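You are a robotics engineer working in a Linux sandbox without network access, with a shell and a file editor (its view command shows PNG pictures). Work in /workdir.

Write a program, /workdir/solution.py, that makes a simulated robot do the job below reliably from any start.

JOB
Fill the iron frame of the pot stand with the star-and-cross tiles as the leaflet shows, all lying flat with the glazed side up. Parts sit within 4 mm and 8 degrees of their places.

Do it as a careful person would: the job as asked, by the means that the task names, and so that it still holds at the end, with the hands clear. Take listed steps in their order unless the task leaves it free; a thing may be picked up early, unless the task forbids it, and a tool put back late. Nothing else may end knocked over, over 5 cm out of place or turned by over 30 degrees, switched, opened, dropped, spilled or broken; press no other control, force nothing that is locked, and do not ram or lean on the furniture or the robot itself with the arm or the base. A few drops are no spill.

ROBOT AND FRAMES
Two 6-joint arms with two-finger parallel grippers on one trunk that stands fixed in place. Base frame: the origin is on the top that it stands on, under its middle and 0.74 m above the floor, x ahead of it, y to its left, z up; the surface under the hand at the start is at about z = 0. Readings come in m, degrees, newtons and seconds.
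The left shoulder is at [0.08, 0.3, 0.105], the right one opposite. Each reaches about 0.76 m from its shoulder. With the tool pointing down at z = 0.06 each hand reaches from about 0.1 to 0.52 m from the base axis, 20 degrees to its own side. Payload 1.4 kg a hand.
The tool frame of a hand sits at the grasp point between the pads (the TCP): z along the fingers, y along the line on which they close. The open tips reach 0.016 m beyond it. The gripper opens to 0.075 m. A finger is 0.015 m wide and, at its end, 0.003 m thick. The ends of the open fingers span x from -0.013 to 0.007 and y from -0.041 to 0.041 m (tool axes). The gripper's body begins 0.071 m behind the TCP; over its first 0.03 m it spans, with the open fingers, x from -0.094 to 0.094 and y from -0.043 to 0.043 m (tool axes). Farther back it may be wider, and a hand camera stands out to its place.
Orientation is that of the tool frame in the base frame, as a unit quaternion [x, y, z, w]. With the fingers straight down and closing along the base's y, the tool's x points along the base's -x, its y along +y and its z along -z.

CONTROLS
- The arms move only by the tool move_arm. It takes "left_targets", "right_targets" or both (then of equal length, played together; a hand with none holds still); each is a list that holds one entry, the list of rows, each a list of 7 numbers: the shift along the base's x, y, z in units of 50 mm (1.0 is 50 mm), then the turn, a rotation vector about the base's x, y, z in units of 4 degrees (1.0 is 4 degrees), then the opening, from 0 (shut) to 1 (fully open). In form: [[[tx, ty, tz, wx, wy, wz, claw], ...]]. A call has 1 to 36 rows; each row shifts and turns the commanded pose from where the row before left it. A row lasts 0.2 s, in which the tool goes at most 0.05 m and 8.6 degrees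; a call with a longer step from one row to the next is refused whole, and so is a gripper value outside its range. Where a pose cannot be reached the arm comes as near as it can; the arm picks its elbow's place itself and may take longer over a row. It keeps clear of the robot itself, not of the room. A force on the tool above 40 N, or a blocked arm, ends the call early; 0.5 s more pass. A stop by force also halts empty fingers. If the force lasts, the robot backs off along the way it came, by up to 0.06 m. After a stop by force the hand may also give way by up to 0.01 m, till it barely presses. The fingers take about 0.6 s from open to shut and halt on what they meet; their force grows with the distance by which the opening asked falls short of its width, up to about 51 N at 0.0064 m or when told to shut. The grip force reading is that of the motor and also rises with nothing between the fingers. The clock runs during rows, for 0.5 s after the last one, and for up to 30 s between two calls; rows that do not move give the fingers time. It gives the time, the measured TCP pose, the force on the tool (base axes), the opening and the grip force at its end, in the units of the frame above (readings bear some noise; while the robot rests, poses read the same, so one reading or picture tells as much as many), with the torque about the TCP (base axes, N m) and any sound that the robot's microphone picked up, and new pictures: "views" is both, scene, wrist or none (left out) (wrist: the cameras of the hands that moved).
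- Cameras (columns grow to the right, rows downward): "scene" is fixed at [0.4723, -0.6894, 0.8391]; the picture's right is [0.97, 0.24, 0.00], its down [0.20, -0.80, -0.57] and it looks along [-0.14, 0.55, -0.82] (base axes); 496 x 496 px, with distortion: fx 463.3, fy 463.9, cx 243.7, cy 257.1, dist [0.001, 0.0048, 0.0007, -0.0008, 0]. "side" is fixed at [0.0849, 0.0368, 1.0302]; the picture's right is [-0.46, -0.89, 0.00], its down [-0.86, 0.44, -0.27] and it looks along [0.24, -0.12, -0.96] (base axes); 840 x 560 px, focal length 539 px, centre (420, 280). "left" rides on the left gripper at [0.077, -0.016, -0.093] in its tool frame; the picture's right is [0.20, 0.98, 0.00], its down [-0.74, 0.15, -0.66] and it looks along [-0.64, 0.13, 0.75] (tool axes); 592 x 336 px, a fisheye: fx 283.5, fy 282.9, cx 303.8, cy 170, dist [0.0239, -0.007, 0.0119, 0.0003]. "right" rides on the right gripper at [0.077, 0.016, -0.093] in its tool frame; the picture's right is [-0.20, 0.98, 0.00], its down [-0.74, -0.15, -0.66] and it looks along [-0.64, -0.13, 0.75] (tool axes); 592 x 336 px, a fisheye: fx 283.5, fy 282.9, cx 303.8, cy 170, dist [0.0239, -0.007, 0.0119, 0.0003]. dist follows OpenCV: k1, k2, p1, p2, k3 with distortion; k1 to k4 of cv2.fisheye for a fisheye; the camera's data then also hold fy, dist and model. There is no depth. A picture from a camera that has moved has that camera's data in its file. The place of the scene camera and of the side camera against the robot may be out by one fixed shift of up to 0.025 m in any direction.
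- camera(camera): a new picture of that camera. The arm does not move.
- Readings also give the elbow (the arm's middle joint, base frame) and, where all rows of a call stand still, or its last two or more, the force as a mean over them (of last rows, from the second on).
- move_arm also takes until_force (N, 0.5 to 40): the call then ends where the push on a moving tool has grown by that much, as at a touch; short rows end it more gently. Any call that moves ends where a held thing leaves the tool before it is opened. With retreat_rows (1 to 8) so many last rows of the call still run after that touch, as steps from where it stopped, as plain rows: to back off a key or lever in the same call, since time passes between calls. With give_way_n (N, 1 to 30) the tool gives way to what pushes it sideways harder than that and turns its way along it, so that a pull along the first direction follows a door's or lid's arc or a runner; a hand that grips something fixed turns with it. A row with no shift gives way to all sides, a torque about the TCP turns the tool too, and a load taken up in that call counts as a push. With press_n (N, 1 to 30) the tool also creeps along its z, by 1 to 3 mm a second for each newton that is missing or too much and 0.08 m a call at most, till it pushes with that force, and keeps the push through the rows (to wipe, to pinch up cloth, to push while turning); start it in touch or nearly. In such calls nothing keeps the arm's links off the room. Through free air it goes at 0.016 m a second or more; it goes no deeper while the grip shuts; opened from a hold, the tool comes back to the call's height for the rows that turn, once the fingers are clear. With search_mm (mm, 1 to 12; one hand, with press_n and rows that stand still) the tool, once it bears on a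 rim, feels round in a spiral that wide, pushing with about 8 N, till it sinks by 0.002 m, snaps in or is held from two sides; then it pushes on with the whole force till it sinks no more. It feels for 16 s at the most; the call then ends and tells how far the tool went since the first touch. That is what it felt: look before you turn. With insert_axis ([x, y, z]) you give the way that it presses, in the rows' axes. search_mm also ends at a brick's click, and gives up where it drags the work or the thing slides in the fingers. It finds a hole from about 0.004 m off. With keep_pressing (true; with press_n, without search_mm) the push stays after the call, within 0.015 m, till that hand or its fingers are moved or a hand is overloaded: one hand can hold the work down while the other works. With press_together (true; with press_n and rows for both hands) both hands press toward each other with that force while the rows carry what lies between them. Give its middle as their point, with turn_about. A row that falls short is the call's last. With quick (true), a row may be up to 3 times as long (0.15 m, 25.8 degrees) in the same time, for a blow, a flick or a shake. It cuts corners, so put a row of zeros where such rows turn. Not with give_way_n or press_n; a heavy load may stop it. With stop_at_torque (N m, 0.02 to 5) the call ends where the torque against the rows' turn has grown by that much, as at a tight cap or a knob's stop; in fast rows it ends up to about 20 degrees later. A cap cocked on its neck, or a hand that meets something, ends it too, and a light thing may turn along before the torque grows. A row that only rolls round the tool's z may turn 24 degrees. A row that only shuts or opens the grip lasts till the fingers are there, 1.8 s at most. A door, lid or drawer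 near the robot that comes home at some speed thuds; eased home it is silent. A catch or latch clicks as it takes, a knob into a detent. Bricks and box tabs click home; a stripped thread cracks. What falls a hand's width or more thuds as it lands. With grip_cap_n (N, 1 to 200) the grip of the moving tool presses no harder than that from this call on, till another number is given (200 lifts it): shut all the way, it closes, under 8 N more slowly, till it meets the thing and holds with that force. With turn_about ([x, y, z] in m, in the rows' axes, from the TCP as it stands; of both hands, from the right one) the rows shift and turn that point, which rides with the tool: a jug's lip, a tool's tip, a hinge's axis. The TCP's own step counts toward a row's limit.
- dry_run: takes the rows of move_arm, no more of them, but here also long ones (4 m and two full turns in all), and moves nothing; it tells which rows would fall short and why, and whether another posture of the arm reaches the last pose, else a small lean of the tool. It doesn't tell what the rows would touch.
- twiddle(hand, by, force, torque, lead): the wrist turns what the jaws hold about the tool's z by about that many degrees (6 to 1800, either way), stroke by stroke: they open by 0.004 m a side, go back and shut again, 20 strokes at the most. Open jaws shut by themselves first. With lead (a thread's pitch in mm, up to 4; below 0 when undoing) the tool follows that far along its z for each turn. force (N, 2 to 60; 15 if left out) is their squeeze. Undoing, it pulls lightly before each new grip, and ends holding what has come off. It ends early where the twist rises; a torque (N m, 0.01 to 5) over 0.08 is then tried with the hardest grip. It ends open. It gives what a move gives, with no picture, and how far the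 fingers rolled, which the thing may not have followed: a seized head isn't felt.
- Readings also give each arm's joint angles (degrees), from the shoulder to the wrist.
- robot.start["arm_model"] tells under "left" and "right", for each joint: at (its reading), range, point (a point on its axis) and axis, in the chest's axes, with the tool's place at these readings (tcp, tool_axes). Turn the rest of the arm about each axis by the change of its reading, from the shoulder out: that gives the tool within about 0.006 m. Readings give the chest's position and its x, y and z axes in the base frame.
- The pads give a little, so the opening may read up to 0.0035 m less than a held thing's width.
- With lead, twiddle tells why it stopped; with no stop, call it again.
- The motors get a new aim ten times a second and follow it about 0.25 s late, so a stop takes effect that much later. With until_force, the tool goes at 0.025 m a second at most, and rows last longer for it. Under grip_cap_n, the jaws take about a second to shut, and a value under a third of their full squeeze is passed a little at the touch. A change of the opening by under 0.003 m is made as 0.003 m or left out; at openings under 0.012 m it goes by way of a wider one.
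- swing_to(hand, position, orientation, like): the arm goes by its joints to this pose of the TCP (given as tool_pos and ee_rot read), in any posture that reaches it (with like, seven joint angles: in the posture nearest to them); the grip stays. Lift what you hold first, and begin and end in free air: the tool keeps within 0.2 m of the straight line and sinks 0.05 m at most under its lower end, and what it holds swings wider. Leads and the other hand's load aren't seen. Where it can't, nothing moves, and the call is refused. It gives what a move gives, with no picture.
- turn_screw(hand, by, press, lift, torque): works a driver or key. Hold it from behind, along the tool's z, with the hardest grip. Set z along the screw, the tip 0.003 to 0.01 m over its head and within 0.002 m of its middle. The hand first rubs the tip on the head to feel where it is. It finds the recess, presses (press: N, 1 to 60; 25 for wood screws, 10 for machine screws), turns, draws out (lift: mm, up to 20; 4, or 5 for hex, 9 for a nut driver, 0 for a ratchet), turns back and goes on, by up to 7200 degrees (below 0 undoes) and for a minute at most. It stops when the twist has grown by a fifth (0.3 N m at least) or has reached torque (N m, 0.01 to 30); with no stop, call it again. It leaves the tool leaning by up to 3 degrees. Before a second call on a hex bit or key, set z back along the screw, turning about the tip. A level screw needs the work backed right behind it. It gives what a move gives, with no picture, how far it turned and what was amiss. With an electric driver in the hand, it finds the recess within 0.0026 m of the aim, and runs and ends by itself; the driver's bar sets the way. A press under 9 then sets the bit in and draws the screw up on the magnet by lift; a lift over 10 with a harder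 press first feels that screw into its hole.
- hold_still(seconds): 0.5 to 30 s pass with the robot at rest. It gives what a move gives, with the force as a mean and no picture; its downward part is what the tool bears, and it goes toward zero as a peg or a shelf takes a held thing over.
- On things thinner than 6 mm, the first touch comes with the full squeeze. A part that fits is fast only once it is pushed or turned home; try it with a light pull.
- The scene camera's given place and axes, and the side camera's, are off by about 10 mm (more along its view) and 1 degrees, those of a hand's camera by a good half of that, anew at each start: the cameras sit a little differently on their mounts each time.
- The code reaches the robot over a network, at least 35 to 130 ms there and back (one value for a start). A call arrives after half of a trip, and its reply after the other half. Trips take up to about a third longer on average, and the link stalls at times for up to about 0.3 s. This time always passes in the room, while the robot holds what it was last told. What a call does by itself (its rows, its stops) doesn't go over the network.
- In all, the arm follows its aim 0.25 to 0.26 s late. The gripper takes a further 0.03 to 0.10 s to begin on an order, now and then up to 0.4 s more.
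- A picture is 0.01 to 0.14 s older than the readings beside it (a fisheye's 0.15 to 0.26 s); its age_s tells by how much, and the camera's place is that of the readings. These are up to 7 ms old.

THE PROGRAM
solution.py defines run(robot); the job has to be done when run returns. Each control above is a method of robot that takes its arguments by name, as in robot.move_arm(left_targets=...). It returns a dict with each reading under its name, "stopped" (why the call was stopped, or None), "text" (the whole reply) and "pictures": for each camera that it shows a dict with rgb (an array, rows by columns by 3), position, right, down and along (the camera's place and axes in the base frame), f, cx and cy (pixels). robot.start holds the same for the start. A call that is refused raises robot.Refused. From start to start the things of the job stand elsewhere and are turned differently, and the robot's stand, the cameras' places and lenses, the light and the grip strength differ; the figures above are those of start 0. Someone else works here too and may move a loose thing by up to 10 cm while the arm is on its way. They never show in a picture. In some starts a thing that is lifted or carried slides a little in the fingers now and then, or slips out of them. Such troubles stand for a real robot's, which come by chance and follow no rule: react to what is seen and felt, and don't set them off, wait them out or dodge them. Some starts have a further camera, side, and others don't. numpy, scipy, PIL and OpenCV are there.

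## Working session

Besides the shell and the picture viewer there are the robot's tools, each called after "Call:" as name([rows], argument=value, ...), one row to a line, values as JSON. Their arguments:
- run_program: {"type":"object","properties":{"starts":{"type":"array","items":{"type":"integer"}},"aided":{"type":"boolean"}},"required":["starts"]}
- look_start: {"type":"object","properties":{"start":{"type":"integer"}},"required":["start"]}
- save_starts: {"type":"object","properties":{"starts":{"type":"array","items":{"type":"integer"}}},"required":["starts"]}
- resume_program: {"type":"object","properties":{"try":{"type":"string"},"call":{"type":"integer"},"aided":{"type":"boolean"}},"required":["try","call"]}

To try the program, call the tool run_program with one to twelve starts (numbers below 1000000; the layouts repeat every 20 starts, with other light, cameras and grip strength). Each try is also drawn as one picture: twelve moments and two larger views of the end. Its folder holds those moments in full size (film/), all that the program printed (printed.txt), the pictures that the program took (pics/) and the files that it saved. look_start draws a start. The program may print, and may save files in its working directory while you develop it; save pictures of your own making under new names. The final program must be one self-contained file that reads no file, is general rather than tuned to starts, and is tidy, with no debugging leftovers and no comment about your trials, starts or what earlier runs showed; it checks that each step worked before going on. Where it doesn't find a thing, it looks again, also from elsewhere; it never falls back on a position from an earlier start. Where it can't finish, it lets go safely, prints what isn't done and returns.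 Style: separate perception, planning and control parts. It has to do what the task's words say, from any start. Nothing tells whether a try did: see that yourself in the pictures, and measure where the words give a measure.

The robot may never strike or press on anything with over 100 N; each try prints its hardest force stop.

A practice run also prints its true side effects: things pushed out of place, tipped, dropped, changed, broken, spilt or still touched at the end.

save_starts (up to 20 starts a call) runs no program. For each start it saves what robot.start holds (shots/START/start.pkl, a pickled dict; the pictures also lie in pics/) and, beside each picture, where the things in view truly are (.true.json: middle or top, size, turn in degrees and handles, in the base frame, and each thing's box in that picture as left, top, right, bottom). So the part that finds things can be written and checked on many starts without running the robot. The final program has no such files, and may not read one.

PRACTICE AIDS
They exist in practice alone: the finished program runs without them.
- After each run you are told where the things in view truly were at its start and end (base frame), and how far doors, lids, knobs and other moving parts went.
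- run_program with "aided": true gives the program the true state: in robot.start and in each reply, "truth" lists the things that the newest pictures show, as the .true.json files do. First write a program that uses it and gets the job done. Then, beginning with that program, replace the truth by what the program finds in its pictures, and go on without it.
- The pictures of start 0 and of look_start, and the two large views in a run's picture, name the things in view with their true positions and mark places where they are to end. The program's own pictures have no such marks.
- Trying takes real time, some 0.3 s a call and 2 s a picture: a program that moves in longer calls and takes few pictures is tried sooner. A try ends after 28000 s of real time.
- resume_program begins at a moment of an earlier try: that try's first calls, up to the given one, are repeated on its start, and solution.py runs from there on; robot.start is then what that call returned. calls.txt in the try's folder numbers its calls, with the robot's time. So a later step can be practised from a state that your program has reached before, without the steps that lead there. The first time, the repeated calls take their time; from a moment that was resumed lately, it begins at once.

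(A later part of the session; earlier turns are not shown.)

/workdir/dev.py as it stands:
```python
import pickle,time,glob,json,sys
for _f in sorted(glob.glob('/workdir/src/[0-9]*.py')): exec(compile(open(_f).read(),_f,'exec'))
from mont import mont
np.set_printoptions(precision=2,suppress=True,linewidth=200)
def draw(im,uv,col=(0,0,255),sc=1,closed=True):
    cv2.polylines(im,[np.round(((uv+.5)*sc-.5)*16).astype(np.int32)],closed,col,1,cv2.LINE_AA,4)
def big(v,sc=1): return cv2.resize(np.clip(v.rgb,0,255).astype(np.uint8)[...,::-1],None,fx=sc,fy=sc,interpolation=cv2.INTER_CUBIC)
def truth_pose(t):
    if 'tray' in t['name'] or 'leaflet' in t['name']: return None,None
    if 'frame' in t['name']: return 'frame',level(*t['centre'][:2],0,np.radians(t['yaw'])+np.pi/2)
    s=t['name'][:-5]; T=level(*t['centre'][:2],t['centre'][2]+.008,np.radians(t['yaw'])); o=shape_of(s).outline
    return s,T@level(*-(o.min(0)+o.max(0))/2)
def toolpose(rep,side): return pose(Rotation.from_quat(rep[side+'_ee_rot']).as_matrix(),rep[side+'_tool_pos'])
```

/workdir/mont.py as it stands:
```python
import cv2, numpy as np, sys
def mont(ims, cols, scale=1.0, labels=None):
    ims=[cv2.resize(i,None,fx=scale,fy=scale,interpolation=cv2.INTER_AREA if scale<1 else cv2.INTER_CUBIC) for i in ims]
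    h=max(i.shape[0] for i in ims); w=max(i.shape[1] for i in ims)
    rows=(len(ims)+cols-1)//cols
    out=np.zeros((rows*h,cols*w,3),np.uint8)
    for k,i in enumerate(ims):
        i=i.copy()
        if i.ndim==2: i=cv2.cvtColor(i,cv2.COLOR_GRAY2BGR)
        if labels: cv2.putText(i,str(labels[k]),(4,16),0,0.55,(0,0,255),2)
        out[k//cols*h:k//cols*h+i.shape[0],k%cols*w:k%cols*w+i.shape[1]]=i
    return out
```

```bash
cd /workdir && cat src/3_plan.py src/4_hand.py
```

```text
# =============================================================================
# Planning
# =============================================================================

TIP = 16 * MM               # the fingertips lie this far beyond the TCP
BITE = 6.5 * MM             # how far the fingertips reach down a tile's side
SHALLOW_BITE = 4 * MM       # the same, next to the frame's wall
LIFT = 30 * MM              # how high a tile is carried above its resting height
DETOUR = 6.0                # a move that costs more than this is split in two
BODY = np.array([[x, y, -0.071] for x in (-0.094, 0.094) for y in (-0.043, 0.043)])


class Chain:
    """Closed-form kinematics of an arm: a turntable, three parallel joints, yaw and roll."""

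    def __init__(self, model, chest):
        used = [i for i, (low, high) in enumerate(model['range']) if high > low]
        points, axes = np.array(model['point'])[used] + chest, np.array(model['axis'])[used]
        R = Rotation.from_matrix(np.array(model['tool_axes']).T).as_matrix()
        tcp = np.array(model['tcp']) + chest
        wrist = points[5] + axes[5] * ((points[4] - points[5]) @ axes[5])
        self.base = np.r_[points[0, :2], points[1, 2]]
        self.shoulder = norm(points[1] - self.base)
        self.links = norm([points[2] - points[1], points[3] - points[2], wrist - points[3]], axis=1)
        self.offset = R.T @ (tcp - wrist)
        q = self.joints(pose(R, tcp))
        across = turn(2, q[0])[:, 1]
        own = [(0, 0, 1), across, across, across, (turn(2, q[0]) @ turn(1, q[1:4].sum()))[:, 0], R[:, 2]]
        sense = np.sign((own * axes).sum(1))[:, None]
        travel = np.radians(model['range'])[used] - np.radians(model['at'])[used, None]
        self.low, self.high = np.sort(q[:, None] + sense * travel).T
        self.low[2] = max(self.low[2], 12 * DEG)

    def tool(self, q):
        pitch = np.cumsum(q[1:4])
        r, z = self.shoulder + np.sin(pitch) @ self.links, np.cos(pitch) @ self.links
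        R = turn(2, q[0]) @ turn(1, pitch[2]) @ turn(0, q[4]) @ turn(2, q[5])
        return pose(R, self.base + (r * np.cos(q[0]), r * np.sin(q[0]), z) + R @ self.offset)

    def joints(self, T):
        """Joint angles for a tool pose or an array of them; out of reach, the elbow is straight."""
        R = T[..., :3, :3]
        x, y, z = np.moveaxis(T[..., :3, 3] - R @ self.offset - self.base, -1, 0)
        heading = np.arctan2(y, x)
        M = turn(2, -heading) @ R
        pitch = np.arctan2(M[..., 0, 2], M[..., 2, 2]) % (2 * np.pi)
        yaw, roll = -np.arcsin(np.clip(M[..., 1, 2], -1, 1)), np.arctan2(M[..., 1, 0], M[..., 1, 1])
        upper, fore, wrist = self.links
        r, z = np.hypot(x, y) - self.shoulder - wrist * np.sin(pitch), z - wrist * np.cos(pitch)
        elbow = np.arccos(np.clip((r * r + z * z - upper ** 2 - fore ** 2) / (2 * upper * fore), -1, 1))
        lift = np.arctan2(r, z) - np.arctan2(fore * np.sin(elbow), upper + fore * np.cos(elbow))
        return np.stack([heading, lift, elbow, pitch - lift - elbow, yaw, roll], -1)

    def margin(self, q):
        return np.minimum(q - self.low, self.high - q).min(-1)

    def path(self, start, end, step, turn_step):
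        """Joint angles on an even way between two sets, with the TCP's height changing linearly."""
        A, B = self.tool(start), self.tool(end)
        length = max(norm(B[:3, 3] - A[:3, 3]), 0.45 * abs(end[0] - start[0]))
        count = int(np.ceil(max(length / step, np.abs(end - start).max() / turn_step, 1)))
        way = []
        for share in np.arange(1, count + 1) / count:
            T = self.tool(start + share * (end - start))
            T[2, 3] = A[2, 3] + share * (B[2, 3] - A[2, 3])
            way.append(self.joints(T))
        return np.array(way)


class Grip:
    """A way to hold a tile: the tool's pose in the tile's frame, and the width held."""

    def __init__(self, x, y, quarters, lean, bite, width, cost):
        self.tool = downward(x, y, -bite, quarters * np.pi / 2, lean) @ level(z=-TIP)
        self.crosswise = quarters % 2 == 1
        self.outward = np.array([0, np.sign(y), 0] if self.crosswise else [np.sign(x), 0, 0])
        self.bite, self.width = bite, width
        self.cost = cost + 2 * abs(lean) + 500 * (BITE - bite)

    def squared(self, load):
        """A tile's pose in the tool frame, with its held sides lying flat on the fingers."""
        return twist(untwist(load @ self.tool) * (1, 0, 1, 0, 1, 0)) @ inv(self.tool)

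    def fingertips(self, gap, standoff):
        """Points round both fingertips in the tile's frame, as they come down beside it."""
        ys = [side * (self.width / 2 + gap * share + 4 * MM * share) for side in (1, -1) for share in (0, 0.5, 1)]
        tips = apply(self.tool, at_height(grid(np.array([-10, -4, 2, 7]) * MM, ys).reshape(-1, 2), TIP))
        return np.r_[tips, tips + standoff * self.outward]


def grips_of(name):
    """Grips across a tile's parallel sides, clear of its inner corners.

    With the tile's bulk on the camera's side of the fingers it stays in sight.
    """
    root, rim = PITCH / 2 * (1 - 0.5 ** 0.5) - JOINT, PITCH / 2 * 0.5 ** 0.5 - JOINT
    narrow, off = root - JOINT, (root + JOINT) / 2
    grips = []
    for bite, lean in itertools.product((BITE, SHALLOW_BITE), np.radians([0, 8, 16, 24, -8, -16])):
        near = root + 9.2 * MM + bite * np.tan(max(lean, 0))
        far = root + 8.8 * MM + bite * np.tan(41 * DEG - lean)
        options = {
            'corner': [(near, off, 0, narrow, 0), (off, near, 1, narrow, 0),
                       (far, off, 2, narrow, 1.6), (off, far, 3, narrow, 1.6)],
            'edge': [(0, near, 1, 2 * root, 0), (near, off, 0, narrow, 0.3),
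                     (-near, off, 2, narrow, 0.3), (0, far, 3, 2 * root, 1)],
            'cross': [(near, 0, 0, 2 * root, 0)],
            'star': [(near + 0.3 * MM, 0, 0, 2 * rim, 0)],
        }[name]
        grips += [Grip(x, y, quarters, lean, bite, width, cost) for x, y, quarters, width, cost in options]
    return grips


GRIPS = {name: grips_of(name) for name in SYMMETRY}


def equivalents(shape):
    count = SYMMETRY[shape.name]
    return np.array([level(yaw=2 * np.pi * k / count) for k in range(count)])


def reach_costs(hand, scene, shape, poses, holds=None):
    """The cost of holding a tile at each pose, indexed by pose, equivalent turn and hold."""
    if holds is None:
        holds = np.array([grip.tool for grip in GRIPS[shape.name]])
    tools = poses[:, None, None] @ equivalents(shape)[:, None] @ holds
    margin = np.min([hand.chain.margin(hand.chain.joints(hand.read_pose(raised(tools, height))))
                     for height in (0, LIFT + 5 * MM)], 0)
    body = tools[..., :3, :3] @ BODY.T + tools[..., :3, 3:]
    free = (margin > 3.5 * DEG) & (body[..., 2, :].min(-1) > 35 * MM)
    # The leaflet stands right behind the work and leans away from it.
    foot = np.maximum(scene.far_side + 10 * MM, poses[:, 0, 3] + 45 * MM)[:, None, None]
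    overhang = (body[..., 0, :] - 0.6 * body[..., 2, :]).max(-1) - foot
    return np.where(free, 6 * np.maximum(0, 14 * DEG - margin) + 100 * np.maximum(0, overhang + 10 * MM), np.inf)


def finger_room(scene, tile, T, grip, gap=3 * MM, standoff=0.0):
    """How far the fingertips stay from other tiles, the frame's walls and the table at this grip."""
    tips = apply(T, grip.fingertips(gap, standoff))
    room = [tips[:, 2].min()]
    for other in scene.tiles:
        B = scene.pose_of(other)
        if other is not tile and norm(B[:2, 3] - T[:2, 3]) < 0.11:
            local = apply(inv(B), tips)
            room.append(np.maximum(-depth_in(other.shape.outline, local[:, :2]), local[:, 2]).min())
    out = np.abs(apply(inv(scene.frame), tips)[:, :2]).max(1)
    room.append(np.max([out - FRAME_OUTER, FRAME_INNER - out, tips[:, 2] - FRAME_RIM], 0).min())
    return min(room)


def approach(scene, tile, T, grip):
    """The widest gap beside the tile, and stand-off from its inner corner, that the fingers have room for."""
    for gap, standoff in np.array([(8, 4), (5, 4), (3, 3), (5, 1.5)]) * MM:
        if finger_room(scene, tile, T, grip, gap, standoff) > 0.8 * MM:
            return gap, standoff
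    return 3 * MM, MM


def pick_costs(hand, scene, tile):
    """The cost of picking a tile up, indexed by equivalent turn and grip."""
    grips, T = GRIPS[tile.shape.name], scene.pose_of(tile)
    costs = reach_costs(hand, scene, tile.shape, T[None])[0] + [grip.cost for grip in grips]
    for k, g in np.argwhere(np.isfinite(costs)):
        turned = T @ equivalents(tile.shape)[k]
        room = finger_room(scene, tile, turned, grips[g])
        costs[k, g] += 600 * max(0, 3 * MM - room) + 3000 * max(0, -room)
        costs[k, g] += 1.5 * sum(np.all(np.abs(difference(turned @ grips[g].tool, failed)) < spread(*[12] * 6))
                                 for failed in scene.failed_grasps)
    return costs


class Move:
    """One hand takes a tile with a grip, either to a place in the frame or to a resting spot."""

    def __init__(self, cost, hand, tile, grip, pick_turn, place, spot=None):
        self.cost, self.hand, self.tile, self.grip = cost, hand, tile, grip
        self.pick_turn, self.place, self.spot = pick_turn, place, spot
        self.attempts = 0


def direct_moves(hand, scene, tile, places):
    """The best way to carry a tile straight to each place; its cost is infinite if there is none."""
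    pick = pick_costs(hand, scene, tile)
    totals = pick.min(0) + reach_costs(hand, scene, tile.shape, scene.frame @ np.array(places)).min(1)
    return [Move(total[g], hand, tile, GRIPS[tile.shape.name][g], equivalents(tile.shape)[pick[:, g].argmin()], place)
            for place, total, g in zip(places, totals, totals.argmin(1))]


def best_assignment(hands, scene, sort):
    """Pairs tiles with places so that few need setting down on the way; returns the first move."""
    tiles, places = scene.loose(sort), scene.open_places(sort)
    moves = [[min(options, key=lambda move: move.cost)
              for options in zip(*(direct_moves(hand, scene, tile, places) for hand in hands))] for tile in tiles]

    def cost(move):
        return min(move.cost, DETOUR) - 2 * DETOUR * scene.over_frame(move.tile)

    count = min(len(tiles), len(places))
    pairings = [[moves[t][p] for t, p in zip(chosen, order)]
                for chosen in itertools.combinations(range(len(tiles)), count)
                for order in itertools.permutations(range(len(places)), count)]
    return min(min(pairings, key=lambda pairing: sum(map(cost, pairing))), key=cost)


def relay_move(hand, hands, scene, tile, place, spots, spare_room):
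    """The best way to set a tile down at one of the spots, so that it can be laid from there."""
    shape, grips = tile.shape, GRIPS[tile.shape.name]
    yaws = np.arange(0, 360 / SYMMETRY[shape.name], 15) * DEG
    poses = np.array([level(x, y, LAID_TOP, yaw) @ level(*-shape.middle) for x, y in spots for yaw in yaws])
    if hand.held:
        pick = np.where([[grip is hand.grip for grip in grips]], 0.0, np.inf)
    else:
        pick = pick_costs(hand, scene, tile)
    first = pick.min(0) + reach_costs(hand, scene, shape, poses).min(1)
    second = np.min([(reach_costs(other, scene, shape, poses).min(1) + [grip.cost for grip in grips]
                      + reach_costs(other, scene, shape, (scene.frame @ place)[None])[0].min(0)).min(1)
                     for other in hands], 0)
    # Where no spot allows that, one nearer the frame still helps.
    second = np.minimum(second, DETOUR + 10 * norm(poses[:, :2, 3] - scene.frame[:2, 3], axis=1))
    tight = 50 * np.repeat(np.maximum(0, 15 * MM - spare_room), len(yaws))
    total = first + (2 * second + tight)[:, None]
    s, g = np.unravel_index(total.argmin(), total.shape)
    return Move(total[s, g], hand, tile, grips[g], equivalents(shape)[pick[:, g].argmin()], place, poses[s])


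def easiest_turn(hand, scene, T):
    """Of the turns that map the held tile onto itself, the one easiest to reach at pose T, and its cost."""
    costs = reach_costs(hand, scene, hand.held.shape, T[None], inv(hand.load)[None])[0, :, 0]
    return equivalents(hand.held.shape)[costs.argmin()], costs.min()


def over_tile(hands, scene, tile):
    """The hand and the tool pose that reach best over a laid tile, with the camera on it."""
    T = levelled(scene.pose_of(tile), LAID_TOP)
    grips = GRIPS[tile.shape.name]
    costs = np.array([reach_costs(hand, scene, tile.shape, T[None])[0] + [g.cost for g in grips] for hand in hands])
    h, k, g = np.unravel_index(costs.argmin(), costs.shape)
    return hands[h], T @ equivalents(tile.shape)[k] @ grips[g].tool


def home_direction(shape, place):
    """The way in the frame along which a tile is pushed home: outward, making room for the next."""
    return np.zeros(3) if shape.name == 'cross' else np.r_[np.sign(place[:2, 3].round(4)), 0]


def entry_pose(scene, shape, place):
    """The pose near a place at which a tile drops in with the most room, and that room."""
    wish = place[:3, 3] - (3.5 * MM if shape.name in ('corner', 'edge') else 0) * home_direction(shape, place)
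    cell = 0.25 * MM
    steps = np.arange(-220, 221) * cell
    taken = (np.abs(grid(steps, steps) + wish[:2]).max(-1) > FRAME_INNER).astype(np.uint8)
    for tile in scene.laid():
        corners = (apply(tile.T, at_height(tile.shape.outline))[:, :2] - wish[:2] - steps[0]) / cell
        cv2.fillPoly(taken, [np.round(corners * 16).astype(np.int32)], 1, shift=4)
    room = (cv2.distanceTransform(1 - taken, cv2.DIST_L2, cv2.DIST_MASK_PRECISE)
            - cv2.distanceTransform(taken, cv2.DIST_L2, cv2.DIST_MASK_PRECISE)) * cell
    shifts = grid(*[np.arange(-12, 13) * cell] * 2).reshape(-1, 2)
    options = []
    for yaw in np.arange(-2, 2.1, 0.5) * DEG:
        border = along_border(shape.outline, 3) @ turn(2, yaw_of(place) + yaw)[:2, :2].T
        gaps = np.minimum(sample(room, (border + shifts[:, None] - steps[0]) / cell), 4 * MM)
        soft_least = -0.3 * MM * np.log(np.exp(-gaps / (0.3 * MM)).mean(1))
        score = soft_least - 0.15 * norm(shifts, axis=1) - 6 * MM * abs(yaw)
        k = score.argmax()
        options.append((score[k], gaps[k].min(), yaw, k))
    _, least, yaw, k = max(options)
    return level(*(wish[:2] + shifts[k]), LAID_TOP, yaw_of(place) + yaw), least


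# =============================================================================
# Control: one arm
# =============================================================================

ROW_SHIFT, ROW_TURN = 50 * MM, 4 * DEG      # units of move_arm's rows
FULL_OPENING = 75 * MM
EMPTY = 3 * MM              # fingers that close further than this hold nothing
FREE_AIR = 50 * MM          # with its TCP above this the hand touches nothing
JOINT_JITTER = np.radians([0.2, 0.15, 0.15, 0.08, 0.08, 0.08])
JOINT_SETS = [list(s) for n in range(7) for s in itertools.combinations(range(6), n)]


class Interrupted(Exception):
    """A move ended early: the hand met something, or lost what it held."""


class Hand:
    """An arm with its gripper and camera. Poses given to it are true poses, as seen."""

    def __init__(self, robot, side):
        self.robot, self.side = robot, side
        self.chain = Chain(robot.start['arm_model'][side], np.array(robot.start['chest position']))
        self.mount, self.calibrated = MOUNTS[side], False
        # How far the true tool is off its reading: height, and tilt about the arm's two level axes.
        self.error = np.zeros(3)
        self.doubt = np.diag(spread(0, 0, 5, 3, 3, 0)[2:5] ** 2)
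        # How far each joint stays behind its command, going down and going up.
        self.lag = np.outer((-1, 1), np.radians([0.35, 0.8, 0.8, 0.5, 0.45, 0.55]))
        # The tile held, the grip on it, and its pose in the tool frame now and when it was taken.
        self.held = self.grip = self.load = self.taken = None
        self.take(robot.start)
        self.command, self.claw = self.read, self.opening
        self.last_viewed = self.read

    def take(self, reply):
        self.reply = reply
        self.read = pose(Rotation.from_quat(reply[self.side + '_ee_rot']).as_matrix(),
                         reply[self.side + '_tool_pos'])
        self.q = self.chain.joints(self.read)
        self.opening = reply[self.side + '_gripper_width']

    def true_pose(self, T, error):
        heading = turn(2, self.chain.joints(T)[..., 0])
        tilt = heading @ Rotation.from_rotvec([error[1], error[2], 0]).as_matrix() @ np.swapaxes(heading, -1, -2)
        T = raised(T, error[0])
        T[..., :3, :3] = tilt @ T[..., :3, :3]
        return T

    def read_pose(self, T):
        """The reading that the tool has at true pose T."""
        return self.true_pose(T, -self.error)

    @property
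    def tool(self):
        return self.true_pose(self.read, self.error)

    def play(self, way, claw=None, views='none'):
        """Sends joint angles as rows of tool poses."""
        self.claw = self.claw if claw is None else min(claw, FULL_OPENING)
        rows, at = [], self.command
        for q in way:
            goal = self.chain.tool(np.clip(q, self.chain.low + 0.5 * DEG, self.chain.high - 0.5 * DEG))
            d = difference(at, goal)
            parts = int(max(norm(d[:3]) / (48 * MM), norm(d[3:]) / (8.3 * DEG))) + 1
            rows += [[*(d[:3] / ROW_SHIFT / parts), *(d[3:] / ROW_TURN / parts), self.claw / FULL_OPENING]] * parts
            at = goal
        rows = np.array(rows, float).tolist()
        for first in range(0, len(rows), 36):
            self.take(self.robot.move_arm(**{self.side + '_targets': [rows[first:first + 36]]},
                                          views=views if first + 36 >= len(rows) else 'none'))
            fell_short = any(key.startswith(self.side + ' hand out of reach') for key in self.reply)
            if self.reply['stopped'] or fell_short:
                reason = self.reply['stopped'] or 'the arm fell short'
                self.resume()
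                raise Interrupted(reason)
        self.command = at
        if self.held and self.opening < EMPTY:
            raise Interrupted('the fingers are empty')

    def resume(self):
        """After a move that ended early, commands the very pose that the arm is in."""
        self.command = self.read
        try:
            self.take(self.robot.swing_to(
                hand=self.side, position=self.reply[self.side + '_tool_pos'],
                orientation=self.reply[self.side + '_ee_rot'], like=self.reply[self.side + '_joint angles']))
        except self.robot.Refused:
            pass

    def wait(self, rows, claw=None, views='none'):
        self.play([self.chain.joints(self.command)] * rows, claw, views)

    def travel(self, *poses, claw=None, step=22 * MM):
        """Goes through poses in free air, commanding ahead of each joint by its lag."""
        way, at = [], self.q
        lead = self.chain.joints(self.command) - at
        for T in poses:
            goal = np.clip(self.chain.joints(self.read_pose(T)), self.chain.low, self.chain.high)
            for q in self.chain.path(at, goal, step, 6.5 * DEG):
                lead = np.clip(lead + 4 * (q - at), *self.lag)
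                way.append(q + lead)
                at = q
        before = self.q
        self.play(way + way[-1:], claw)
        if self.read[2, 3] < FREE_AIR:
            return
        if np.abs(self.q - at).max() > 3 * DEG:
            self.resume()
            raise Interrupted('the arm did not get where it was sent')
        for sense in (0, 1):
            pulled = (lead == self.lag[sense]) & (np.abs(self.q - before) > DEG)
            found = np.clip(way[-1] - self.q - self.lag[sense], -0.6 * DEG, 0.6 * DEG)
            self.lag[sense] += 0.3 * pulled * found

    def miss(self, T):
        """How far the work's point (the held tile's foot, or the fingertips) is from tool pose T."""
        work = level(z=TIP)
        if self.held:
            work = self.load @ level(*self.held.shape.middle[:2], -THICKNESS)
        return difference(self.tool @ work, T @ work), work

    def nudge(self, T, tolerance):
        """One correction toward T, by those joints whose move gains more than their jitter loses."""
        miss, work = self.miss(T)
        here = self.chain.tool(self.q) @ work
        _, J = jacobian(lambda d: difference(here, self.chain.tool(self.q + d) @ work), 6)
        J, miss = J / tolerance[:, None], miss / tolerance
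        options = []
        for joints in JOINT_SETS:
            d = np.zeros(6)
            d[joints] = np.linalg.lstsq(J[:, joints], miss, rcond=None)[0]
            options.append((norm(miss - J @ d) ** 2 + ((J * JOINT_JITTER)[:, joints] ** 2).sum(), tuple(d)))
        d = np.array(min(options)[1])
        lead = self.chain.joints(self.command) - self.q
        spare = 0.12 * DEG
        lead = np.where(d > 0, np.clip(lead, self.lag[1] - spare, self.lag[1] + DEG), lead)
        lead = np.where(d < 0, np.clip(lead, self.lag[0] - DEG, self.lag[0] + spare), lead)
        aim = self.q + d + lead
        while norm(difference(self.read, self.chain.tool(aim))[3:]) > 3.4 * DEG:
            aim = self.q + 0.9 * (aim - self.q)
        self.play([aim] * 2)

    def settle(self, T, tolerance, tries=6):
        """Corrects until the readings are within tolerance of T. Returns whether they got there."""
        for _ in range(tries):
            if np.all(np.abs(self.miss(T)[0]) < tolerance):
                return True
            self.nudge(T, tolerance)
        return bool(np.all(np.abs(self.miss(T)[0]) < tolerance))

    def relax(self):
        """Takes the strain off the joints by commanding where they are."""
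        self.play([np.clip(self.chain.joints(self.command), *(self.q + 0.6 * self.lag))])

    def view(self):
        """A fresh picture from this hand's camera."""
        self.wait(1, views='wrist')
        d = difference(self.last_viewed, self.read)
        way = min(1.0, 0.15 + norm(d[:3]) / 0.15 + norm(d[3:]) / 1.5)
        self.doubt = self.doubt + np.diag((way * spread(0, 0, 2.5, 0.8, 0.8, 0)[2:5]) ** 2)
        self.last_viewed = self.read
        view = View(self.reply['pictures'][self.side], self.tool @ self.mount)
        view.hide_fingers(self.tool, self.opening)
        return view
```

```bash
cd /workdir && cat src/5_job.py; cat devwrap.py; cat build.sh
```

```text
# =============================================================================
# Control: the job
# =============================================================================

LOOSE_AIM = spread(1.0, 1.0, 1.2, 1.5, 1.5, 1.0)
FINE_AIM = spread(0.35, 0.35, 0.7, 1.2, 1.2, 0.4)
CRUISE = LAID_TOP + LIFT + TIP - BITE       # the TCP's least height on the way
LOOK_HEIGHT = 0.125
MOST_SETBACKS = 30
# Viewpoints of the right hand as (distance, heading in degrees) from its shoulder; the left mirrors them.
VIEWPOINTS = ((0.30, -38), (0.23, 14), (0.33, 20), (0.21, -42), (0.40, -24), (0.31, -14), (0.32, 48),
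              (0.21, 55), (0.41, 42), (0.41, 10), (0.41, -48), (0.29, -66), (0.40, 66))
LEFT_SURVEY = (2, 6, 7, 8, 1, 9)


class Setback(Exception):
    """A step did not work out; the job looks again and plans anew."""


class Impasse(Exception):
    """There is no way to go on."""


class Job:
    def __init__(self, robot):
        self.right, self.left = self.hands = Hand(robot, 'right'), Hand(robot, 'left')
        self.scene = Scene()
        self.hand = self.left           # the one at work
        self.move = None                # the plan for the tile in hand
        self.frame_lost = False
        self.last_loss = np.array([0.35, -0.2, 0.0])

    # ---- moving about ----

    def viewpoint(self, hand, distance, degrees):
        heading = degrees * DEG * (1 if hand is self.right else -1)
        x, y = hand.chain.base[:2] + distance * np.array([np.cos(heading), np.sin(heading)])
        return downward(x, y, LOOK_HEIGHT, heading, max(0, distance - 0.33) * 140 * DEG)

    def viewpoint_on(self, hand, point, short_by=0.01):
        x, y = point[:2] - hand.chain.base[:2]
        degrees = np.arctan2(y, x) / DEG * (1 if hand is self.right else -1)
        return self.viewpoint(hand, np.clip(np.hypot(x, y) - short_by, 0.18, 0.41), np.clip(degrees, -70, 70))

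    def go(self, T, claw=None):
        """Rises first if need be, crosses over and comes down on T."""
        hand = self.hand
        for _ in range(3):
            if hand.tool[2, 3] < CRUISE - 8 * MM:
                hand.travel(raised(hand.tool, CRUISE - hand.tool[2, 3]), step=10 * MM)
        if hand.tool[2, 3] < CRUISE - 12 * MM:
            raise Interrupted('the hand does not rise')
        over = [raised(T, CRUISE - T[2, 3])] if T[2, 3] < CRUISE - 4 * MM else []
        hand.travel(*over, T, claw=None if hand.held else claw)

    def park(self):
        self.go(self.viewpoint(self.hand, 0.28, -30))

    def use(self, hand):
        """Changes hands, sending the other out of the way."""
        if hand is not self.hand:
            self.park()
            self.hand = hand

    # ---- looking round ----

    def calibrate(self, viewpoints):
        """Finds how the camera sits on the hand, from a picture of its fingers before a bright ground."""
        hand, best = self.hand, 0.0
        for point in viewpoints:
            self.go(self.viewpoint(hand, *point), FULL_OPENING)
            hand.wait(1, views='wrist')
            mount, share = fit_mount(hand.reply['pictures'][hand.side], hand.side, hand.opening)
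            if share > best:
                hand.mount, best = mount, share
            if best > 0.85:
                break
        hand.calibrated = True

    def survey(self, hand):
        """A hand calibrates its camera and looks over its side of the table."""
        scene, sorts = self.scene, list(LEAFLET)
        viewpoints = VIEWPOINTS if hand is self.right else [VIEWPOINTS[k] for k in LEFT_SURVEY]
        self.use(hand)
        self.calibrate(viewpoints[:4])
        for point in viewpoints:
            self.go(self.viewpoint(hand, *point))
            scene.discover(hand, on_trays=True)
            if hand is self.left and not any(map(scene.lacks, sorts[2:])):
                break
            if scene.frame is not None and not any(map(scene.lacks, sorts[:2])):
                break

    def search(self, near, sort=None):
        """Looks for a missing tile or else the frame, first close to where it was, then everywhere."""
        hands = [self.hand] if self.hand.held else self.hands
        looks = [(hand, self.viewpoint(hand, *point)) for hand in hands for point in VIEWPOINTS]
        looks += [(hand, self.viewpoint_on(hand, near, short_by)) for hand in hands
                  for short_by in ((0.01, 0.07, -0.04) if sort else (0.06, 0.12))]
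        looks.sort(key=lambda look: norm(look[1][:2, 3] - near[:2]) + 0.08 * (look[0] is not self.hand))
        for hand, T in looks:
            self.use(hand)
            self.go(T, FULL_OPENING)
            seen = self.scene.discover(hand, wanted=sort)
            if not self.scene.lacks(sort) if sort else 'frame' in seen:
                return True
        return False

    def see(self, tile):
        """Looks at a tile that lies under the hand; forgets it if it is not there."""
        seen = self.scene.observe(self.hand, tile)
        if tile in seen:
            return
        if tile.place is not None and not self.recognised_frame(seen):
            self.frame_lost = True
            raise Setback('the frame is not where it was')
        self.last_loss = self.scene.middle_of(tile)
        self.scene.tiles.remove(tile)
        raise Setback(f'the {tile.sort} tile is not where it was')

    def recognised_frame(self, seen):
        return 'frame' in seen or sum(tile in seen for tile in self.scene.laid()) >= 3

    def see_frame(self):
        if not self.recognised_frame(self.scene.observe(self.hand)):
            self.frame_lost = True
            raise Setback('the frame is not where it was')

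    # ---- picking up ----

    def fetch(self, sort):
        """Chooses the next tile of a sort and picks it up."""
        scene = self.scene
        if scene.lacks(sort):
            self.search(self.last_loss, sort)
        if not scene.open_places(sort):
            return
        if not scene.loose(sort):
            raise Impasse(f'a {sort} tile is nowhere to be seen')
        move = best_assignment(self.hands, scene, sort)
        if move.cost >= DETOUR:
            self.use(min(self.hands, key=lambda hand: pick_costs(hand, scene, move.tile).min()))
            move = self.plan_relay(move.tile, move.place)
        self.use(move.hand)
        grasp = move.tile.T @ move.pick_turn @ move.grip.tool
        try:
            self.pick(move)
        except (Setback, Interrupted):
            scene.failed_grasps.append(grasp)
            raise

    def pick(self, move):
        hand, tile, grip, scene = move.hand, move.tile, move.grip, self.scene

        def goal(height=0.0, standoff=0.0):
            return tile.T @ move.pick_turn @ level(*standoff * grip.outward[:2], height) @ grip.tool

        def arrive(height, standoff, aim, enough):
            for _ in range(4):
                hand.settle(goal(height, standoff), aim, 3)
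                self.see(tile)
                if np.all(np.abs(hand.miss(goal(height, standoff))[0]) < enough):
                    return
            raise Setback(f'the fingers do not get to the {tile.sort} tile')

        self.go(raised(goal(), LIFT), FULL_OPENING)
        self.see(tile)
        gap, standoff = approach(scene, tile, tile.T @ move.pick_turn, grip)
        hover = grip.bite + 6 * MM
        hand.travel(goal(hover, standoff), step=10 * MM)
        arrive(hover, standoff, LOOSE_AIM, spread(*[0.4 * gap / MM] * 2, 3, 3, 3, 3))
        hand.wait(2, claw=grip.width + 2 * gap)
        if gap < 6 * MM:
            hand.settle(goal(grip.bite + MM, standoff), 0.6 * LOOSE_AIM, 4)
        hand.travel(goal(1.5 * MM, standoff), step=4 * MM)
        hand.settle(goal(0, standoff), 1.5 * LOOSE_AIM, 3)
        if hand.miss(goal(0, standoff))[0][2] < -3.5 * MM:
            raise Setback(f'the fingers do not get down beside the {tile.sort} tile')
        arrive(0, 0, 0.7 * LOOSE_AIM, spread(1.8, 1.8, 1.5, 3, 3, 3))
        load = grip.squared(inv(hand.tool) @ tile.T @ move.pick_turn)
        hand.wait(4, claw=0)
        if abs(hand.opening - grip.width) > 5 * MM:
            self.let_go(grip)
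            raise Setback(f'the fingers did not close on the {tile.sort} tile as planned')
        scene.tiles.remove(tile)
        hand.held, hand.grip, hand.load, hand.taken = tile, grip, load, load
        self.move = move
        hand.travel(raised(hand.tool, LIFT), step=10 * MM)
        scene.observe(hand)

    def let_go(self, grip):
        """Opens the fingers a little and draws them straight up."""
        hand = self.hand
        hand.relax()
        hand.held = None
        hand.wait(2, claw=grip.width + 8 * MM)
        hand.travel(raised(hand.tool, max(CRUISE - hand.tool[2, 3], 15 * MM)), step=6 * MM)
        hand.wait(2, claw=FULL_OPENING)

    # ---- putting down ----

    def tool_for(self, T, height=0.0):
        """The tool pose that brings the held tile to a height above pose T."""
        return raised(T, height) @ inv(self.hand.load)

    def deliver(self):
        """Lays the held tile if a place is within reach, and otherwise sets it down."""
        hand, move, scene = self.hand, self.move, self.scene
        move.attempts += 1
        if move.spot is None and move.attempts <= 3:
            costs = [(easiest_turn(hand, scene, scene.frame @ place)[1] + 3 * (place is not move.place), k)
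                     for k, place in enumerate(scene.open_places(move.tile.sort))]
            cost, k = min(costs, default=(np.inf, 0))
            if np.isfinite(cost):
                return self.lay(scene.open_places(move.tile.sort)[k])
        if move.spot is None or move.attempts > 1:
            move.spot = self.plan_relay(move.tile, move.place).spot
        self.set_down(move.spot)

    def plan_relay(self, tile, place):
        """Looks for bare ground at which the tile can change hands or be gripped anew."""
        hand, scene = self.hand, self.scene
        best = None
        for k in (6, 7, 8, 2, 0) if hand is self.left else (0, 3, 6, 7, 5):
            self.go(self.viewpoint(hand, *VIEWPOINTS[k]), FULL_OPENING)
            scene.observe(hand)
            view = hand.view()
            if hand.held:
                scene.track_held(hand, view)
            spots, spare_room = scene.free_spots(view, tile.shape.radius + 6 * MM)
            if len(spots):
                move = relay_move(hand, self.hands, scene, tile, place, spots, spare_room)
                best = move if best is None or move.cost < best.cost else best
            if best and best.cost < DETOUR:
                break
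        if best is None or not np.isfinite(best.cost):
            raise Impasse(f'there is no way to move the {tile.sort} tile')
        return best

    def set_down(self, spot):
        """Rests the held tile at a free spot, to be picked up in another way."""
        hand, tile = self.hand, self.hand.held
        spot = spot @ easiest_turn(hand, self.scene, spot)[0]
        self.go(self.tool_for(spot, LIFT))
        self.scene.observe(hand)
        hand.travel(self.tool_for(spot, 3 * MM), step=8 * MM)
        hand.travel(self.tool_for(spot, -FRAME_FLOOR - MM), step=2.5 * MM)
        rest = hand.tool @ hand.load
        tile.T, tile.on_tray, tile.flat = levelled(rest, rest[2, 3]), False, True
        self.scene.tiles.append(tile)
        self.let_go(hand.grip)
        self.see(tile)

    def lay(self, place):
        """Lines the held tile up over its place, lowers it in, pushes it home and lets go."""
        hand, tile, scene = self.hand, self.hand.held, self.scene
        shape = tile.shape
        spin = easiest_turn(hand, scene, scene.frame @ place)[0]
        by_wall = shape.name in ('corner', 'edge')
        aim = LOOSE_AIM if by_wall else FINE_AIM
        above = THICKNESS + 2.5 * MM

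        def goal(local, height):
            return self.tool_for(scene.frame @ local @ spin, height)

        def line_up():
            hand.travel(goal(entry_pose(scene, shape, place)[0], above + 2 * MM), step=5 * MM)
            for _ in range(6):
                hand.settle(goal(entry_pose(scene, shape, place)[0], above), aim, 4)
                self.see_frame()
                entry, room = entry_pose(scene, shape, place)
                if np.all(np.abs(hand.miss(goal(entry, above))[0]) < 1.7 * aim):
                    break
            return entry

        def enters(entry):
            for height in THICKNESS + np.array([0.7, -1.2, -3.5]) * MM:
                hand.settle(goal(entry, height), aim, 3)
            self.see_frame()
            foot = apply(inv(scene.frame) @ hand.tool @ hand.load, shape.middle)[2] - THICKNESS
            return foot < LAID_TOP - 1.8 * MM

        self.go(goal(entry_pose(scene, shape, place)[0], LIFT))
        self.see_frame()
        for _ in range(3):
            entry = line_up()
            if enters(entry):
                break
        else:
            raise Setback(f'the {tile.sort} tile does not go into its place')
        bite = -apply(inv(hand.load), np.array([[6.5 * MM, 0, TIP], [-6.5 * MM, 0, TIP]]))[:, 2].min()
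        seat = max(MM, bite + 2 * MM - (LAID_TOP - FRAME_RIM if by_wall else 0))
        hand.travel(goal(entry, seat + MM), step=2 * MM)
        hand.settle(goal(entry, seat), LOOSE_AIM, 2)
        push = home_direction(shape, place) * (2.5 if by_wall else 1.2) * MM
        if push.any():
            hand.travel(goal(level(*push) @ place, seat), step=1.5 * MM)
            hand.settle(goal(level(*push) @ place, seat), 0.6 * LOOSE_AIM, 2)
        scene.observe(hand)
        tile.place, tile.flat = place, True
        tile.T = levelled(inv(scene.frame) @ hand.tool @ hand.load, LAID_TOP)
        scene.tiles.append(tile)
        self.let_go(hand.grip)
        self.see(tile)

    # ---- checking ----

    def amiss(self):
        return [tile for tile in self.scene.laid() if not (tile.flat and lies_at(tile.shape, tile.T, tile.place))]

    def look_over(self, tile):
        hand, T = over_tile(self.hands, self.scene, tile)
        self.use(hand)
        self.go(raised(T, LIFT), FULL_OPENING)
        self.see(tile)

    def correct(self, tile):
        """Presses a tile down that stands proud in its place; takes up one that lies otherwise."""
        self.look_over(tile)
        if tile not in self.amiss():
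            return
        tile.corrections += 1
        shift, angle = misplacement(tile.shape, tile.T, tile.place)
        top = apply(tile.T, tile.shape.face)[:, 2].max() - LAID_TOP
        if not tile.flat and top < THICKNESS - 2 * MM and norm(shift[:2]) < 4 * MM and tile.corrections <= 2:
            self.tamp(tile)
        else:
            tile.T, tile.place, tile.on_tray = self.scene.pose_of(tile), None, False

    def tamp(self, tile):
        """Presses on a tile's highest part with the shut fingers."""
        hand, scene = self.hand, self.scene
        face = tile.shape.face[depth_in(tile.shape.outline, tile.shape.face[:, :2]) > 3.5 * MM]
        face = apply(scene.pose_of(tile), face)
        point = face[(face[:, 2] - 0.03 * norm(face - scene.middle_of(tile), axis=1)).argmax()]
        T = pose(hand.tool[:3, :3], point) @ level(z=-TIP)
        hand.travel(raised(T, 8 * MM), claw=0, step=8 * MM)
        hand.settle(raised(T, 5 * MM), LOOSE_AIM, 3)
        hand.travel(raised(T, LAID_TOP - point[2] - 3 * MM), step=2 * MM)
        self.look_over(tile)

    def inspect(self):
        """Looks at the finished work from above, and closely at each tile that this leaves in doubt."""
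        self.use(min(self.hands, key=lambda hand: norm(self.scene.frame[:2, 3] - hand.chain.base[:2])))
        unseen = self.scene.laid()
        for short_by in (0.06, 0.0):
            self.go(self.viewpoint_on(self.hand, self.scene.frame[:3, 3], short_by), FULL_OPENING)
            seen = self.scene.observe(self.hand, most_laid=len(self.scene.tiles))
            unseen = [tile for tile in unseen if tile not in seen or seen[tile].seen < 0.7]
        for tile in unseen:
            self.look_over(tile)
        return not self.amiss()

    # ---- the whole ----

    def advance(self):
        """Takes the next step. Returns whether the job is done."""
        scene = self.scene
        sorts = [sort for sort in LEAFLET if scene.open_places(sort)]
        waiting = [hand for hand in (self.left, self.right) if not hand.calibrated]
        if waiting:
            self.survey(waiting[0])
        elif scene.frame is None or self.frame_lost:
            if not self.search(self.last_loss if scene.frame is None else scene.frame[:3, 3]):
                raise Impasse('the frame is nowhere to be seen')
            self.frame_lost = False
        elif self.hand.held:
            self.deliver()
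        elif self.amiss():
            self.correct(self.amiss()[0])
        elif sorts:
            self.fetch(sorts[0])
        else:
            return self.inspect()
        return False

    def regroup(self):
        """After a setback, finds out whether the fingers still hold their tile."""
        hand, tile = self.hand, self.hand.held
        hand.held = None
        with suppress(Interrupted):
            hand.wait(3)
        if tile and hand.opening >= EMPTY:
            hand.held = tile
        elif tile:
            self.last_loss = apply(hand.tool @ hand.load, tile.shape.middle)

    def withdraw(self):
        """Lowers whatever is still held, lets go and takes the hand clear."""
        hand = self.hand
        if hand.held:
            with suppress(Interrupted):
                hand.travel(raised(hand.tool, THICKNESS - (hand.tool @ hand.load)[2, 3]), step=3 * MM)
            with suppress(Interrupted):
                self.let_go(hand.grip)
        with suppress(Interrupted):
            self.park()

    def run(self):
        done, setbacks = False, 0
        try:
            for _ in range(120):
                try:
                    done = self.advance()
                except (Setback, Interrupted, self.hand.robot.Refused) as trouble:
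                    print(f'Setback: {trouble}.')
                    setbacks += 1
                    self.regroup()
                if done or setbacks > MOST_SETBACKS:
                    break
        except Impasse as reason:
            print(f'Cannot go on: {reason}.')
        self.withdraw()
        if done:
            print('All tiles lie flat in their places.')
        for sort in LEAFLET:
            wrong = len(self.scene.open_places(sort)) + sum(tile.sort == sort for tile in self.amiss())
            if wrong:
                print(f'Not done: {wrong} of {len(LEAFLET[sort])} {sort} tiles.')


def run(robot):
    Job(robot).run()


# ---- development logging ----
import pickle, time, traceback, sys
_run = run
class _Robot:
    def __init__(s, r): s.r = r; s.start = r.start; s.Refused = r.Refused; s.log = []; s.t = 0; s.npic = 0
    def swing_to(s, **kw): return s.move_arm('swing_to', **kw)
    def move_arm(s, name='move_arm', **kw):
        rep = getattr(s.r, name)(**kw); s.t = rep['time']; _STATE['truth'] = rep.get('truth') or _STATE.get('truth')
        keep = dict(rep); keep['pictures'] = {k: dict(p, rgb=cv2.imencode('.png', p['rgb'])[1]) for k, p in rep.get('pictures', {}).items()}
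        s.log.append((kw, keep)); return rep
_STATE = {'events': []}
def _note(*a):
    r = _STATE['robot']; _STATE['events'].append((len(r.log), r.t) + a)
def _wrap(cls, name, after=None):
    f = getattr(cls, name)
    def g(self, *a, **k):
        if after is None:
            _note('call', name, ' '.join(str(getattr(x, 'side', '')) + (' %s %s lean%.0f cost%.1f' % (x.hand.side, x.tile.sort, np.degrees(np.arccos(-x.grip.tool[2, 2])), x.cost) if isinstance(x, Move) else '') for x in a))
        out = f(self, *a, **k)
        if after: after(self, out, *a)
        return out
    setattr(cls, name, g)
def _obs(sc, seen, hand, *a):
    _note('obs', dict(side=hand.side, tool=hand.tool, mount=hand.mount, error=hand.error.copy(), frame=sc.frame, load=hand.load if hand.held else None,
        held=hand.held.sort if hand.held else None, lag=hand.lag.copy(), room=_STATE.get('room'), caller=sys._getframe(2).f_code.co_name,
        tiles=[(t.sort, sc.pose_of(t), t.place, t.flat, t in seen) for t in sc.tiles],
        seen=[(t if t == 'frame' else t.sort, s.T, s.quality, s.seen, t is hand.held) for t, s in seen.items()]))
def _settle(h, ok, T, tol, *a): _note('settle', ok, h.miss(T)[0])
for _n in ('survey', 'search', 'pick', 'lay', 'set_down', 'let_go', 'plan_relay', 'park', 'tamp', 'withdraw', 'inspect', 'correct', 'regroup', 'shove', 'right_up'):
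    if hasattr(Job, _n): _wrap(Job, _n)
_wrap(Scene, 'observe', _obs); _wrap(Scene, 'discover', _obs); _wrap(Hand, 'settle', _settle)
_entry = entry_pose
def entry_pose(*a):
    out = _entry(*a); _STATE['room'] = out[1]; return out
_print = print
def print(*a, **k):
    _print(len(_STATE['robot'].log), *a, **k); _note('call', 'PRINT', *a)
def run(robot):
    r = _STATE['robot'] = _Robot(robot)
    try: _run(r)
    except Exception: traceback.print_exc(file=sys.stdout)
    finally:
        pickle.dump((robot.start, r.log, _STATE['events']), open('log.pkl', 'wb')); print('calls', len(r.log), 'time', r.t)
#!/bin/bash
cd /workdir; cat src/[0-9]*.py > solution.py; [ "$1" = final ] || cat devwrap.py >> solution.py; python -c "import ast;ast.parse(open('solution.py').read())"; wc -l solution.py
```

```bash
cd /workdir && ls && cat ev.py rep.py t9.py t10.py sub.py; ls tries 2>/dev/null | head -40
```

```text
an1.py
an2.py
build.sh
dev.py
devwrap.py
ev.py
exp
fing.py
fing2.py
mont.py
pics
rep.py
runs
shots
solution.py
src
start0
sub.py
t1.py
t10.py
t11.py
t12.py
t13.py
t14.py
t2.py
t3.py
t4.py
t5.py
t6.py
t7.py
t8.py
t9.py
tab.py
v
from dev import *
def load(path):
    st,log,ev=pickle.load(open(path+'/log.pkl','rb')); return st,log,ev
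def pic(log,i):
    side,p=list(log[i][1]['pictures'].items())[0]; return side,dict(p,rgb=cv2.imdecode(p['rgb'],1))
def overlay(log,e,sc=1):
    o=e[3]; side,p=pic(log,e[0]-1); v=View(p,o['tool']@o['mount']); im=big(v,sc)
    for s,T,pl,fl,seen in o['tiles']:
        if norm(T[:3,3]-v.camera[:3,3])<.4: draw(im,v.pixels(T,at_height(shape_of(s).outline)),(0,255,0) if seen else (0,0,255),sc)
    if o['held']: draw(im,v.pixels(o['tool']@o['load'],at_height(shape_of(o['held']).outline)),(255,0,255) if any(s[4] for s in o['seen']) else (0,0,255),sc)
    if o['frame'] is not None: draw(im,v.pixels(o['frame'],at_height(along_border(np.array([[1,1],[-1,1],[-1,-1],[1,-1]])*FRAME_OUTER,12),FRAME_RIM)),(0,255,0) if any(s[0]=='frame' for s in o['seen']) else (0,0,255),sc)
    cv2.putText(im,str(e[0]),(4,16),0,.55,(0,0,255),2); return im
def short(s): return s if s=='frame' else s[0]+s.split()[1][:2]
def show(path,a=0,b=1e9,settle=False):
    st,log,ev=load(path)
    for e in ev:
        if not a<=e[0]<=b: continue
        if e[2]=='call': print(e[0],'%.0fs'%e[1],'==',*e[3:])
        elif e[2]=='settle':
            if settle: print(e[0],'   settle',e[3],(e[4]*[1e3,1e3,1e3,57,57,57]).round(1))
        else:
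            o=e[3]; print(e[0],' ',o['caller'],o['side'][0],(o['tool'][:3,3]*1e3).round(1),'err',(o['error']*[1e3,57,57]).round(1),' '.join('%s%s%.2f/%.1f'%(short(s[0]),'*'*s[4],s[2],s[3]) for s in o['seen']),
              '' if o['load'] is None else 'load %s w%.1f'%((o['load'][:3,3]*1e3).round(1),log[e[0]-1][1][o['side']+'_gripper_width']*1e3))
    for i,(kw,r) in enumerate(log):
        if r['stopped'] and a<=i<=b: print(i+1,'stopped',r['stopped'])
def sheet(path,idx,cols=3,sc=1,raw=False):
    st,log,ev=load(path); ims=[(big(View(pic(log,e[0]-1)[1],np.eye(4)),sc) if raw else overlay(log,e,sc))[:int(290*sc)] for e in ev if e[2]=='obs' and e[0] in idx]; cv2.imwrite('v/a.png',mont(ims,cols))
if __name__=='__main__':
    p='runs/'+sys.argv[1]
    if sys.argv[2:3]==['pic']: sheet(p,[int(x) for x in sys.argv[3].split(',')],*[int(x) for x in sys.argv[4:]])
    else: show(p,*[int(x) for x in sys.argv[2:]])
from ev import *
def report(p):
    st,log,ev=load(p); out=[]
    last=None
    for kw,r in log:
        if r.get('truth') and any('frame' in t['name'] for t in r['truth']) and (last is None or sum('tile' in t['name'] for t in r['truth'])>=14 or sum('tile' in t['name'] for t in last)<14): last=r['truth']
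    s=''
    if last:
        tr=[(truth_pose(t),t) for t in last]; F=[T for (k,T),t in tr if k=='frame'][0]; F=F@level(yaw=-round(yaw_of(F)/(np.pi/2))*np.pi/2); e=[]
        for (k,T),t in tr:
            if k in LEAFLET:
                m=min((misplacement(shape_of(k),inv(F)@T,pl) for pl in LEAFLET[k]),key=lambda m:norm(m[0])); e.append((norm(m[0])*1e3,abs(m[1])*57.3,t['tilt']))
        e=np.array(e); s='ok%d worst %s'%(((e<(4,8,3)).all(1)).sum(),e.max(0).round(1)) if len(e) else ''
    # rooms at the last look before each let_go
    rooms=[]; tries=[]; n=0; slips=[]; prev=None
    for e in ev:
        if e[2]=='obs':
            o=e[3]; n+=1
            if o['load'] is not None and prev is not None:
                d=untwist(inv(prev)@o['load'])
                if norm(d[:3])>.002 or norm(d[3:])>.05: slips.append('%d:%s(%.0fmm,%.0f)'%(e[0],short(o['held']),norm(d[:3])*1e3,norm(d[3:])*57))
            prev=o['load']
        elif e[2]=='call' and e[3]=='lay': n=0
        elif e[2]=='call' and e[3]=='let_go' and o.get('room') is not None and o['held']: rooms.append('%.1f/%d'%(o['room']*1e3,n))
    calls=[e[3] for e in ev if e[2]=='call']
    print(p[5:],'%ds'%log[-1][1]['time'],len(log),s,{k:calls.count(k) for k in ('search','set_down','correct','tamp','shove') if k in calls},'slips',slips)
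    if '-r' in sys.argv: print('    ',' '.join(rooms))
    for l in open(p+'/printed.txt').read().splitlines():
        if 'calls' not in l and 'All tiles' not in l: print('    ',l[:160])
for a in sys.argv[1:]:
    if a[0]!='-':
        for p in sorted(glob.glob('runs/%s*'%a)): report(p)
from ev import *
def viewof(log,e):
    o=e[3]; side,pc=pic(log,e[0]-1); v=View(pc,o['tool']@o['mount']); v.hide_fingers(o['tool'],log[e[0]-1][1][side+'_gripper_width'])
    if o['held']: v.hide(o['tool']@o['load'],shape_of(o['held']).solid)
    return v
if __name__=='__main__':
  rng=np.random.default_rng(0)
  for p in sys.argv[1:]:
    st,log,ev=load('runs/'+p); out=[]; good=0; T=0
    for e in ev:
        if e[2]!='obs' or e[3]['frame'] is None or norm(e[3]['frame'][:2,3]-e[3]['tool'][:2,3])>.13: continue
        v=viewof(log,e); F=e[3]['frame']; t0=time.time(); f=track_frame(v,F); T+=time.time()-t0; n=0; c0=v.camera
        if f:
            for k in range(3):
                v.camera=moved(c0,spread(5,5,2,1,1,2)*rng.normal(size=6)); g=track_frame(v,F)
                n+=0 if g is None else 1 if norm((inv(v.camera)@g.T)[:3,3]-(inv(c0)@f.T)[:3,3])<.0015 else 100
        if n==3 and f.quality>.6: good+=1
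        else: out.append('%d:%s'%(e[0],'--' if f is None else '%.2f/%.1f/%d'%(f.quality,f.seen,n)))
    print(p,'%.2fs'%(T/(good+len(out))),'good',good,' '.join(out))
from t9 import *
import dev
ims=[];SC=2
_f=dev.fit_dark_border; _e=dev.fit_edges
rec={}; last={}
def spy(view,im,T,sigma,points,ahead,reaches,**k):
    out=_f(view,im,T,sigma,points,ahead,reaches,**k); rec[id(out[0])]=(points.copy(),last['h'],out); return out
def spy2(view,T,start,sigma,points,hits,normals,scale):
    out=_e(view,T,start,sigma,points,hits,normals,scale); last['h']=(hits,out[2]); return out
dev.fit_dark_border=spy; dev.fit_edges=spy2
for a in sys.argv[1:]:
    p,i=a.split(':'); i=int(i)
    st,log,ev=load('runs/'+p); rec.clear()
    e=[e for e in ev if e[2]=='obs' and e[0]==i][0]
    v=viewof(log,e); f=track_frame(v,e[3]['frame']); im=big(v,SC); im[cv2.resize(v.clear,None,fx=SC,fy=SC)<.5]//=2
    print(a,[[int(x) for x in r[2][2:]] for r in rec.values()],f and f.quality)
    if rec:
        pts,h,out=rec[id(f.T)] if f else list(rec.values())[0]
        for u in v.pixels(out[0],pts): cv2.circle(im,tuple(np.round(u*SC+.5).astype(int)),0,(255,255,0),-1)
        for u,m in zip(*h): cv2.circle(im,tuple(np.round(u*SC+.5).astype(int)),1,(0,255,0) if abs(m)<.8 else (0,0,255),-1)
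    ims.append(im[:570,330:])
cv2.imwrite('v/a.png',mont(ims,2))
def sub(f,a,b,n=1):
    import glob; f=glob.glob('/workdir/src/%s*.py'%f)[0]
    s=open(f).read(); assert a in s,(f,a); open(f,'w').write(s.replace(a,b) if n==0 else s.replace(a,b,n))
def between(f,a,b,new):
    import glob; f=glob.glob('/workdir/src/%s*.py'%f)[0]
    s=open(f).read(); i=s.index(a); j=s.index(b,i); open(f,'w').write(s[:i]+new+s[j:])
```

```bash
cd /workdir && cat dev.py; ls runs; ls runs/008_start7; python ev.py 008_start7 pic 6 1 2 && cp v/a.png v/b.png && python ev.py 008_start1 pic 17 1 2 && python -c "
import cv2,numpy as np
cv2.imwrite('v/c.png',np.vstack([cv2.imread('v/b.png'),cv2.imread('v/a.png')]))"
```

```text
import pickle,time,glob,json,sys
for _f in sorted(glob.glob('/workdir/src/[0-9]*.py')): exec(compile(open(_f).read(),_f,'exec'))
from mont import mont
np.set_printoptions(precision=2,suppress=True,linewidth=200)
def draw(im,uv,col=(0,0,255),sc=1,closed=True):
    cv2.polylines(im,[np.round(((uv+.5)*sc-.5)*16).astype(np.int32)],closed,col,1,cv2.LINE_AA,4)
def big(v,sc=1): return cv2.resize(np.clip(v.rgb,0,255).astype(np.uint8)[...,::-1],None,fx=sc,fy=sc,interpolation=cv2.INTER_CUBIC)
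def truth_pose(t):
    if 'tray' in t['name'] or 'leaflet' in t['name']: return None,None
    if 'frame' in t['name']: return 'frame',level(*t['centre'][:2],0,np.radians(t['yaw'])+np.pi/2)
    s=t['name'][:-5]; T=level(*t['centre'][:2],t['centre'][2]+.008,np.radians(t['yaw'])); o=shape_of(s).outline
    return s,T@level(*-(o.min(0)+o.max(0))/2)
def toolpose(rep,side): return pose(Rotation.from_quat(rep[side+'_ee_rot']).as_matrix(),rep[side+'_tool_pos'])
002_start1
003_start1
004_start14
004_start2
004_start5
004_start6
005_start2
006_start14
006_start2
006_start7
007_start1
007_start14
007_start2
007_start7
008_start1
008_start14
008_start3
008_start7
calls.txt
film
film.png
log.pkl
pics
printed.txt
solution.py
```

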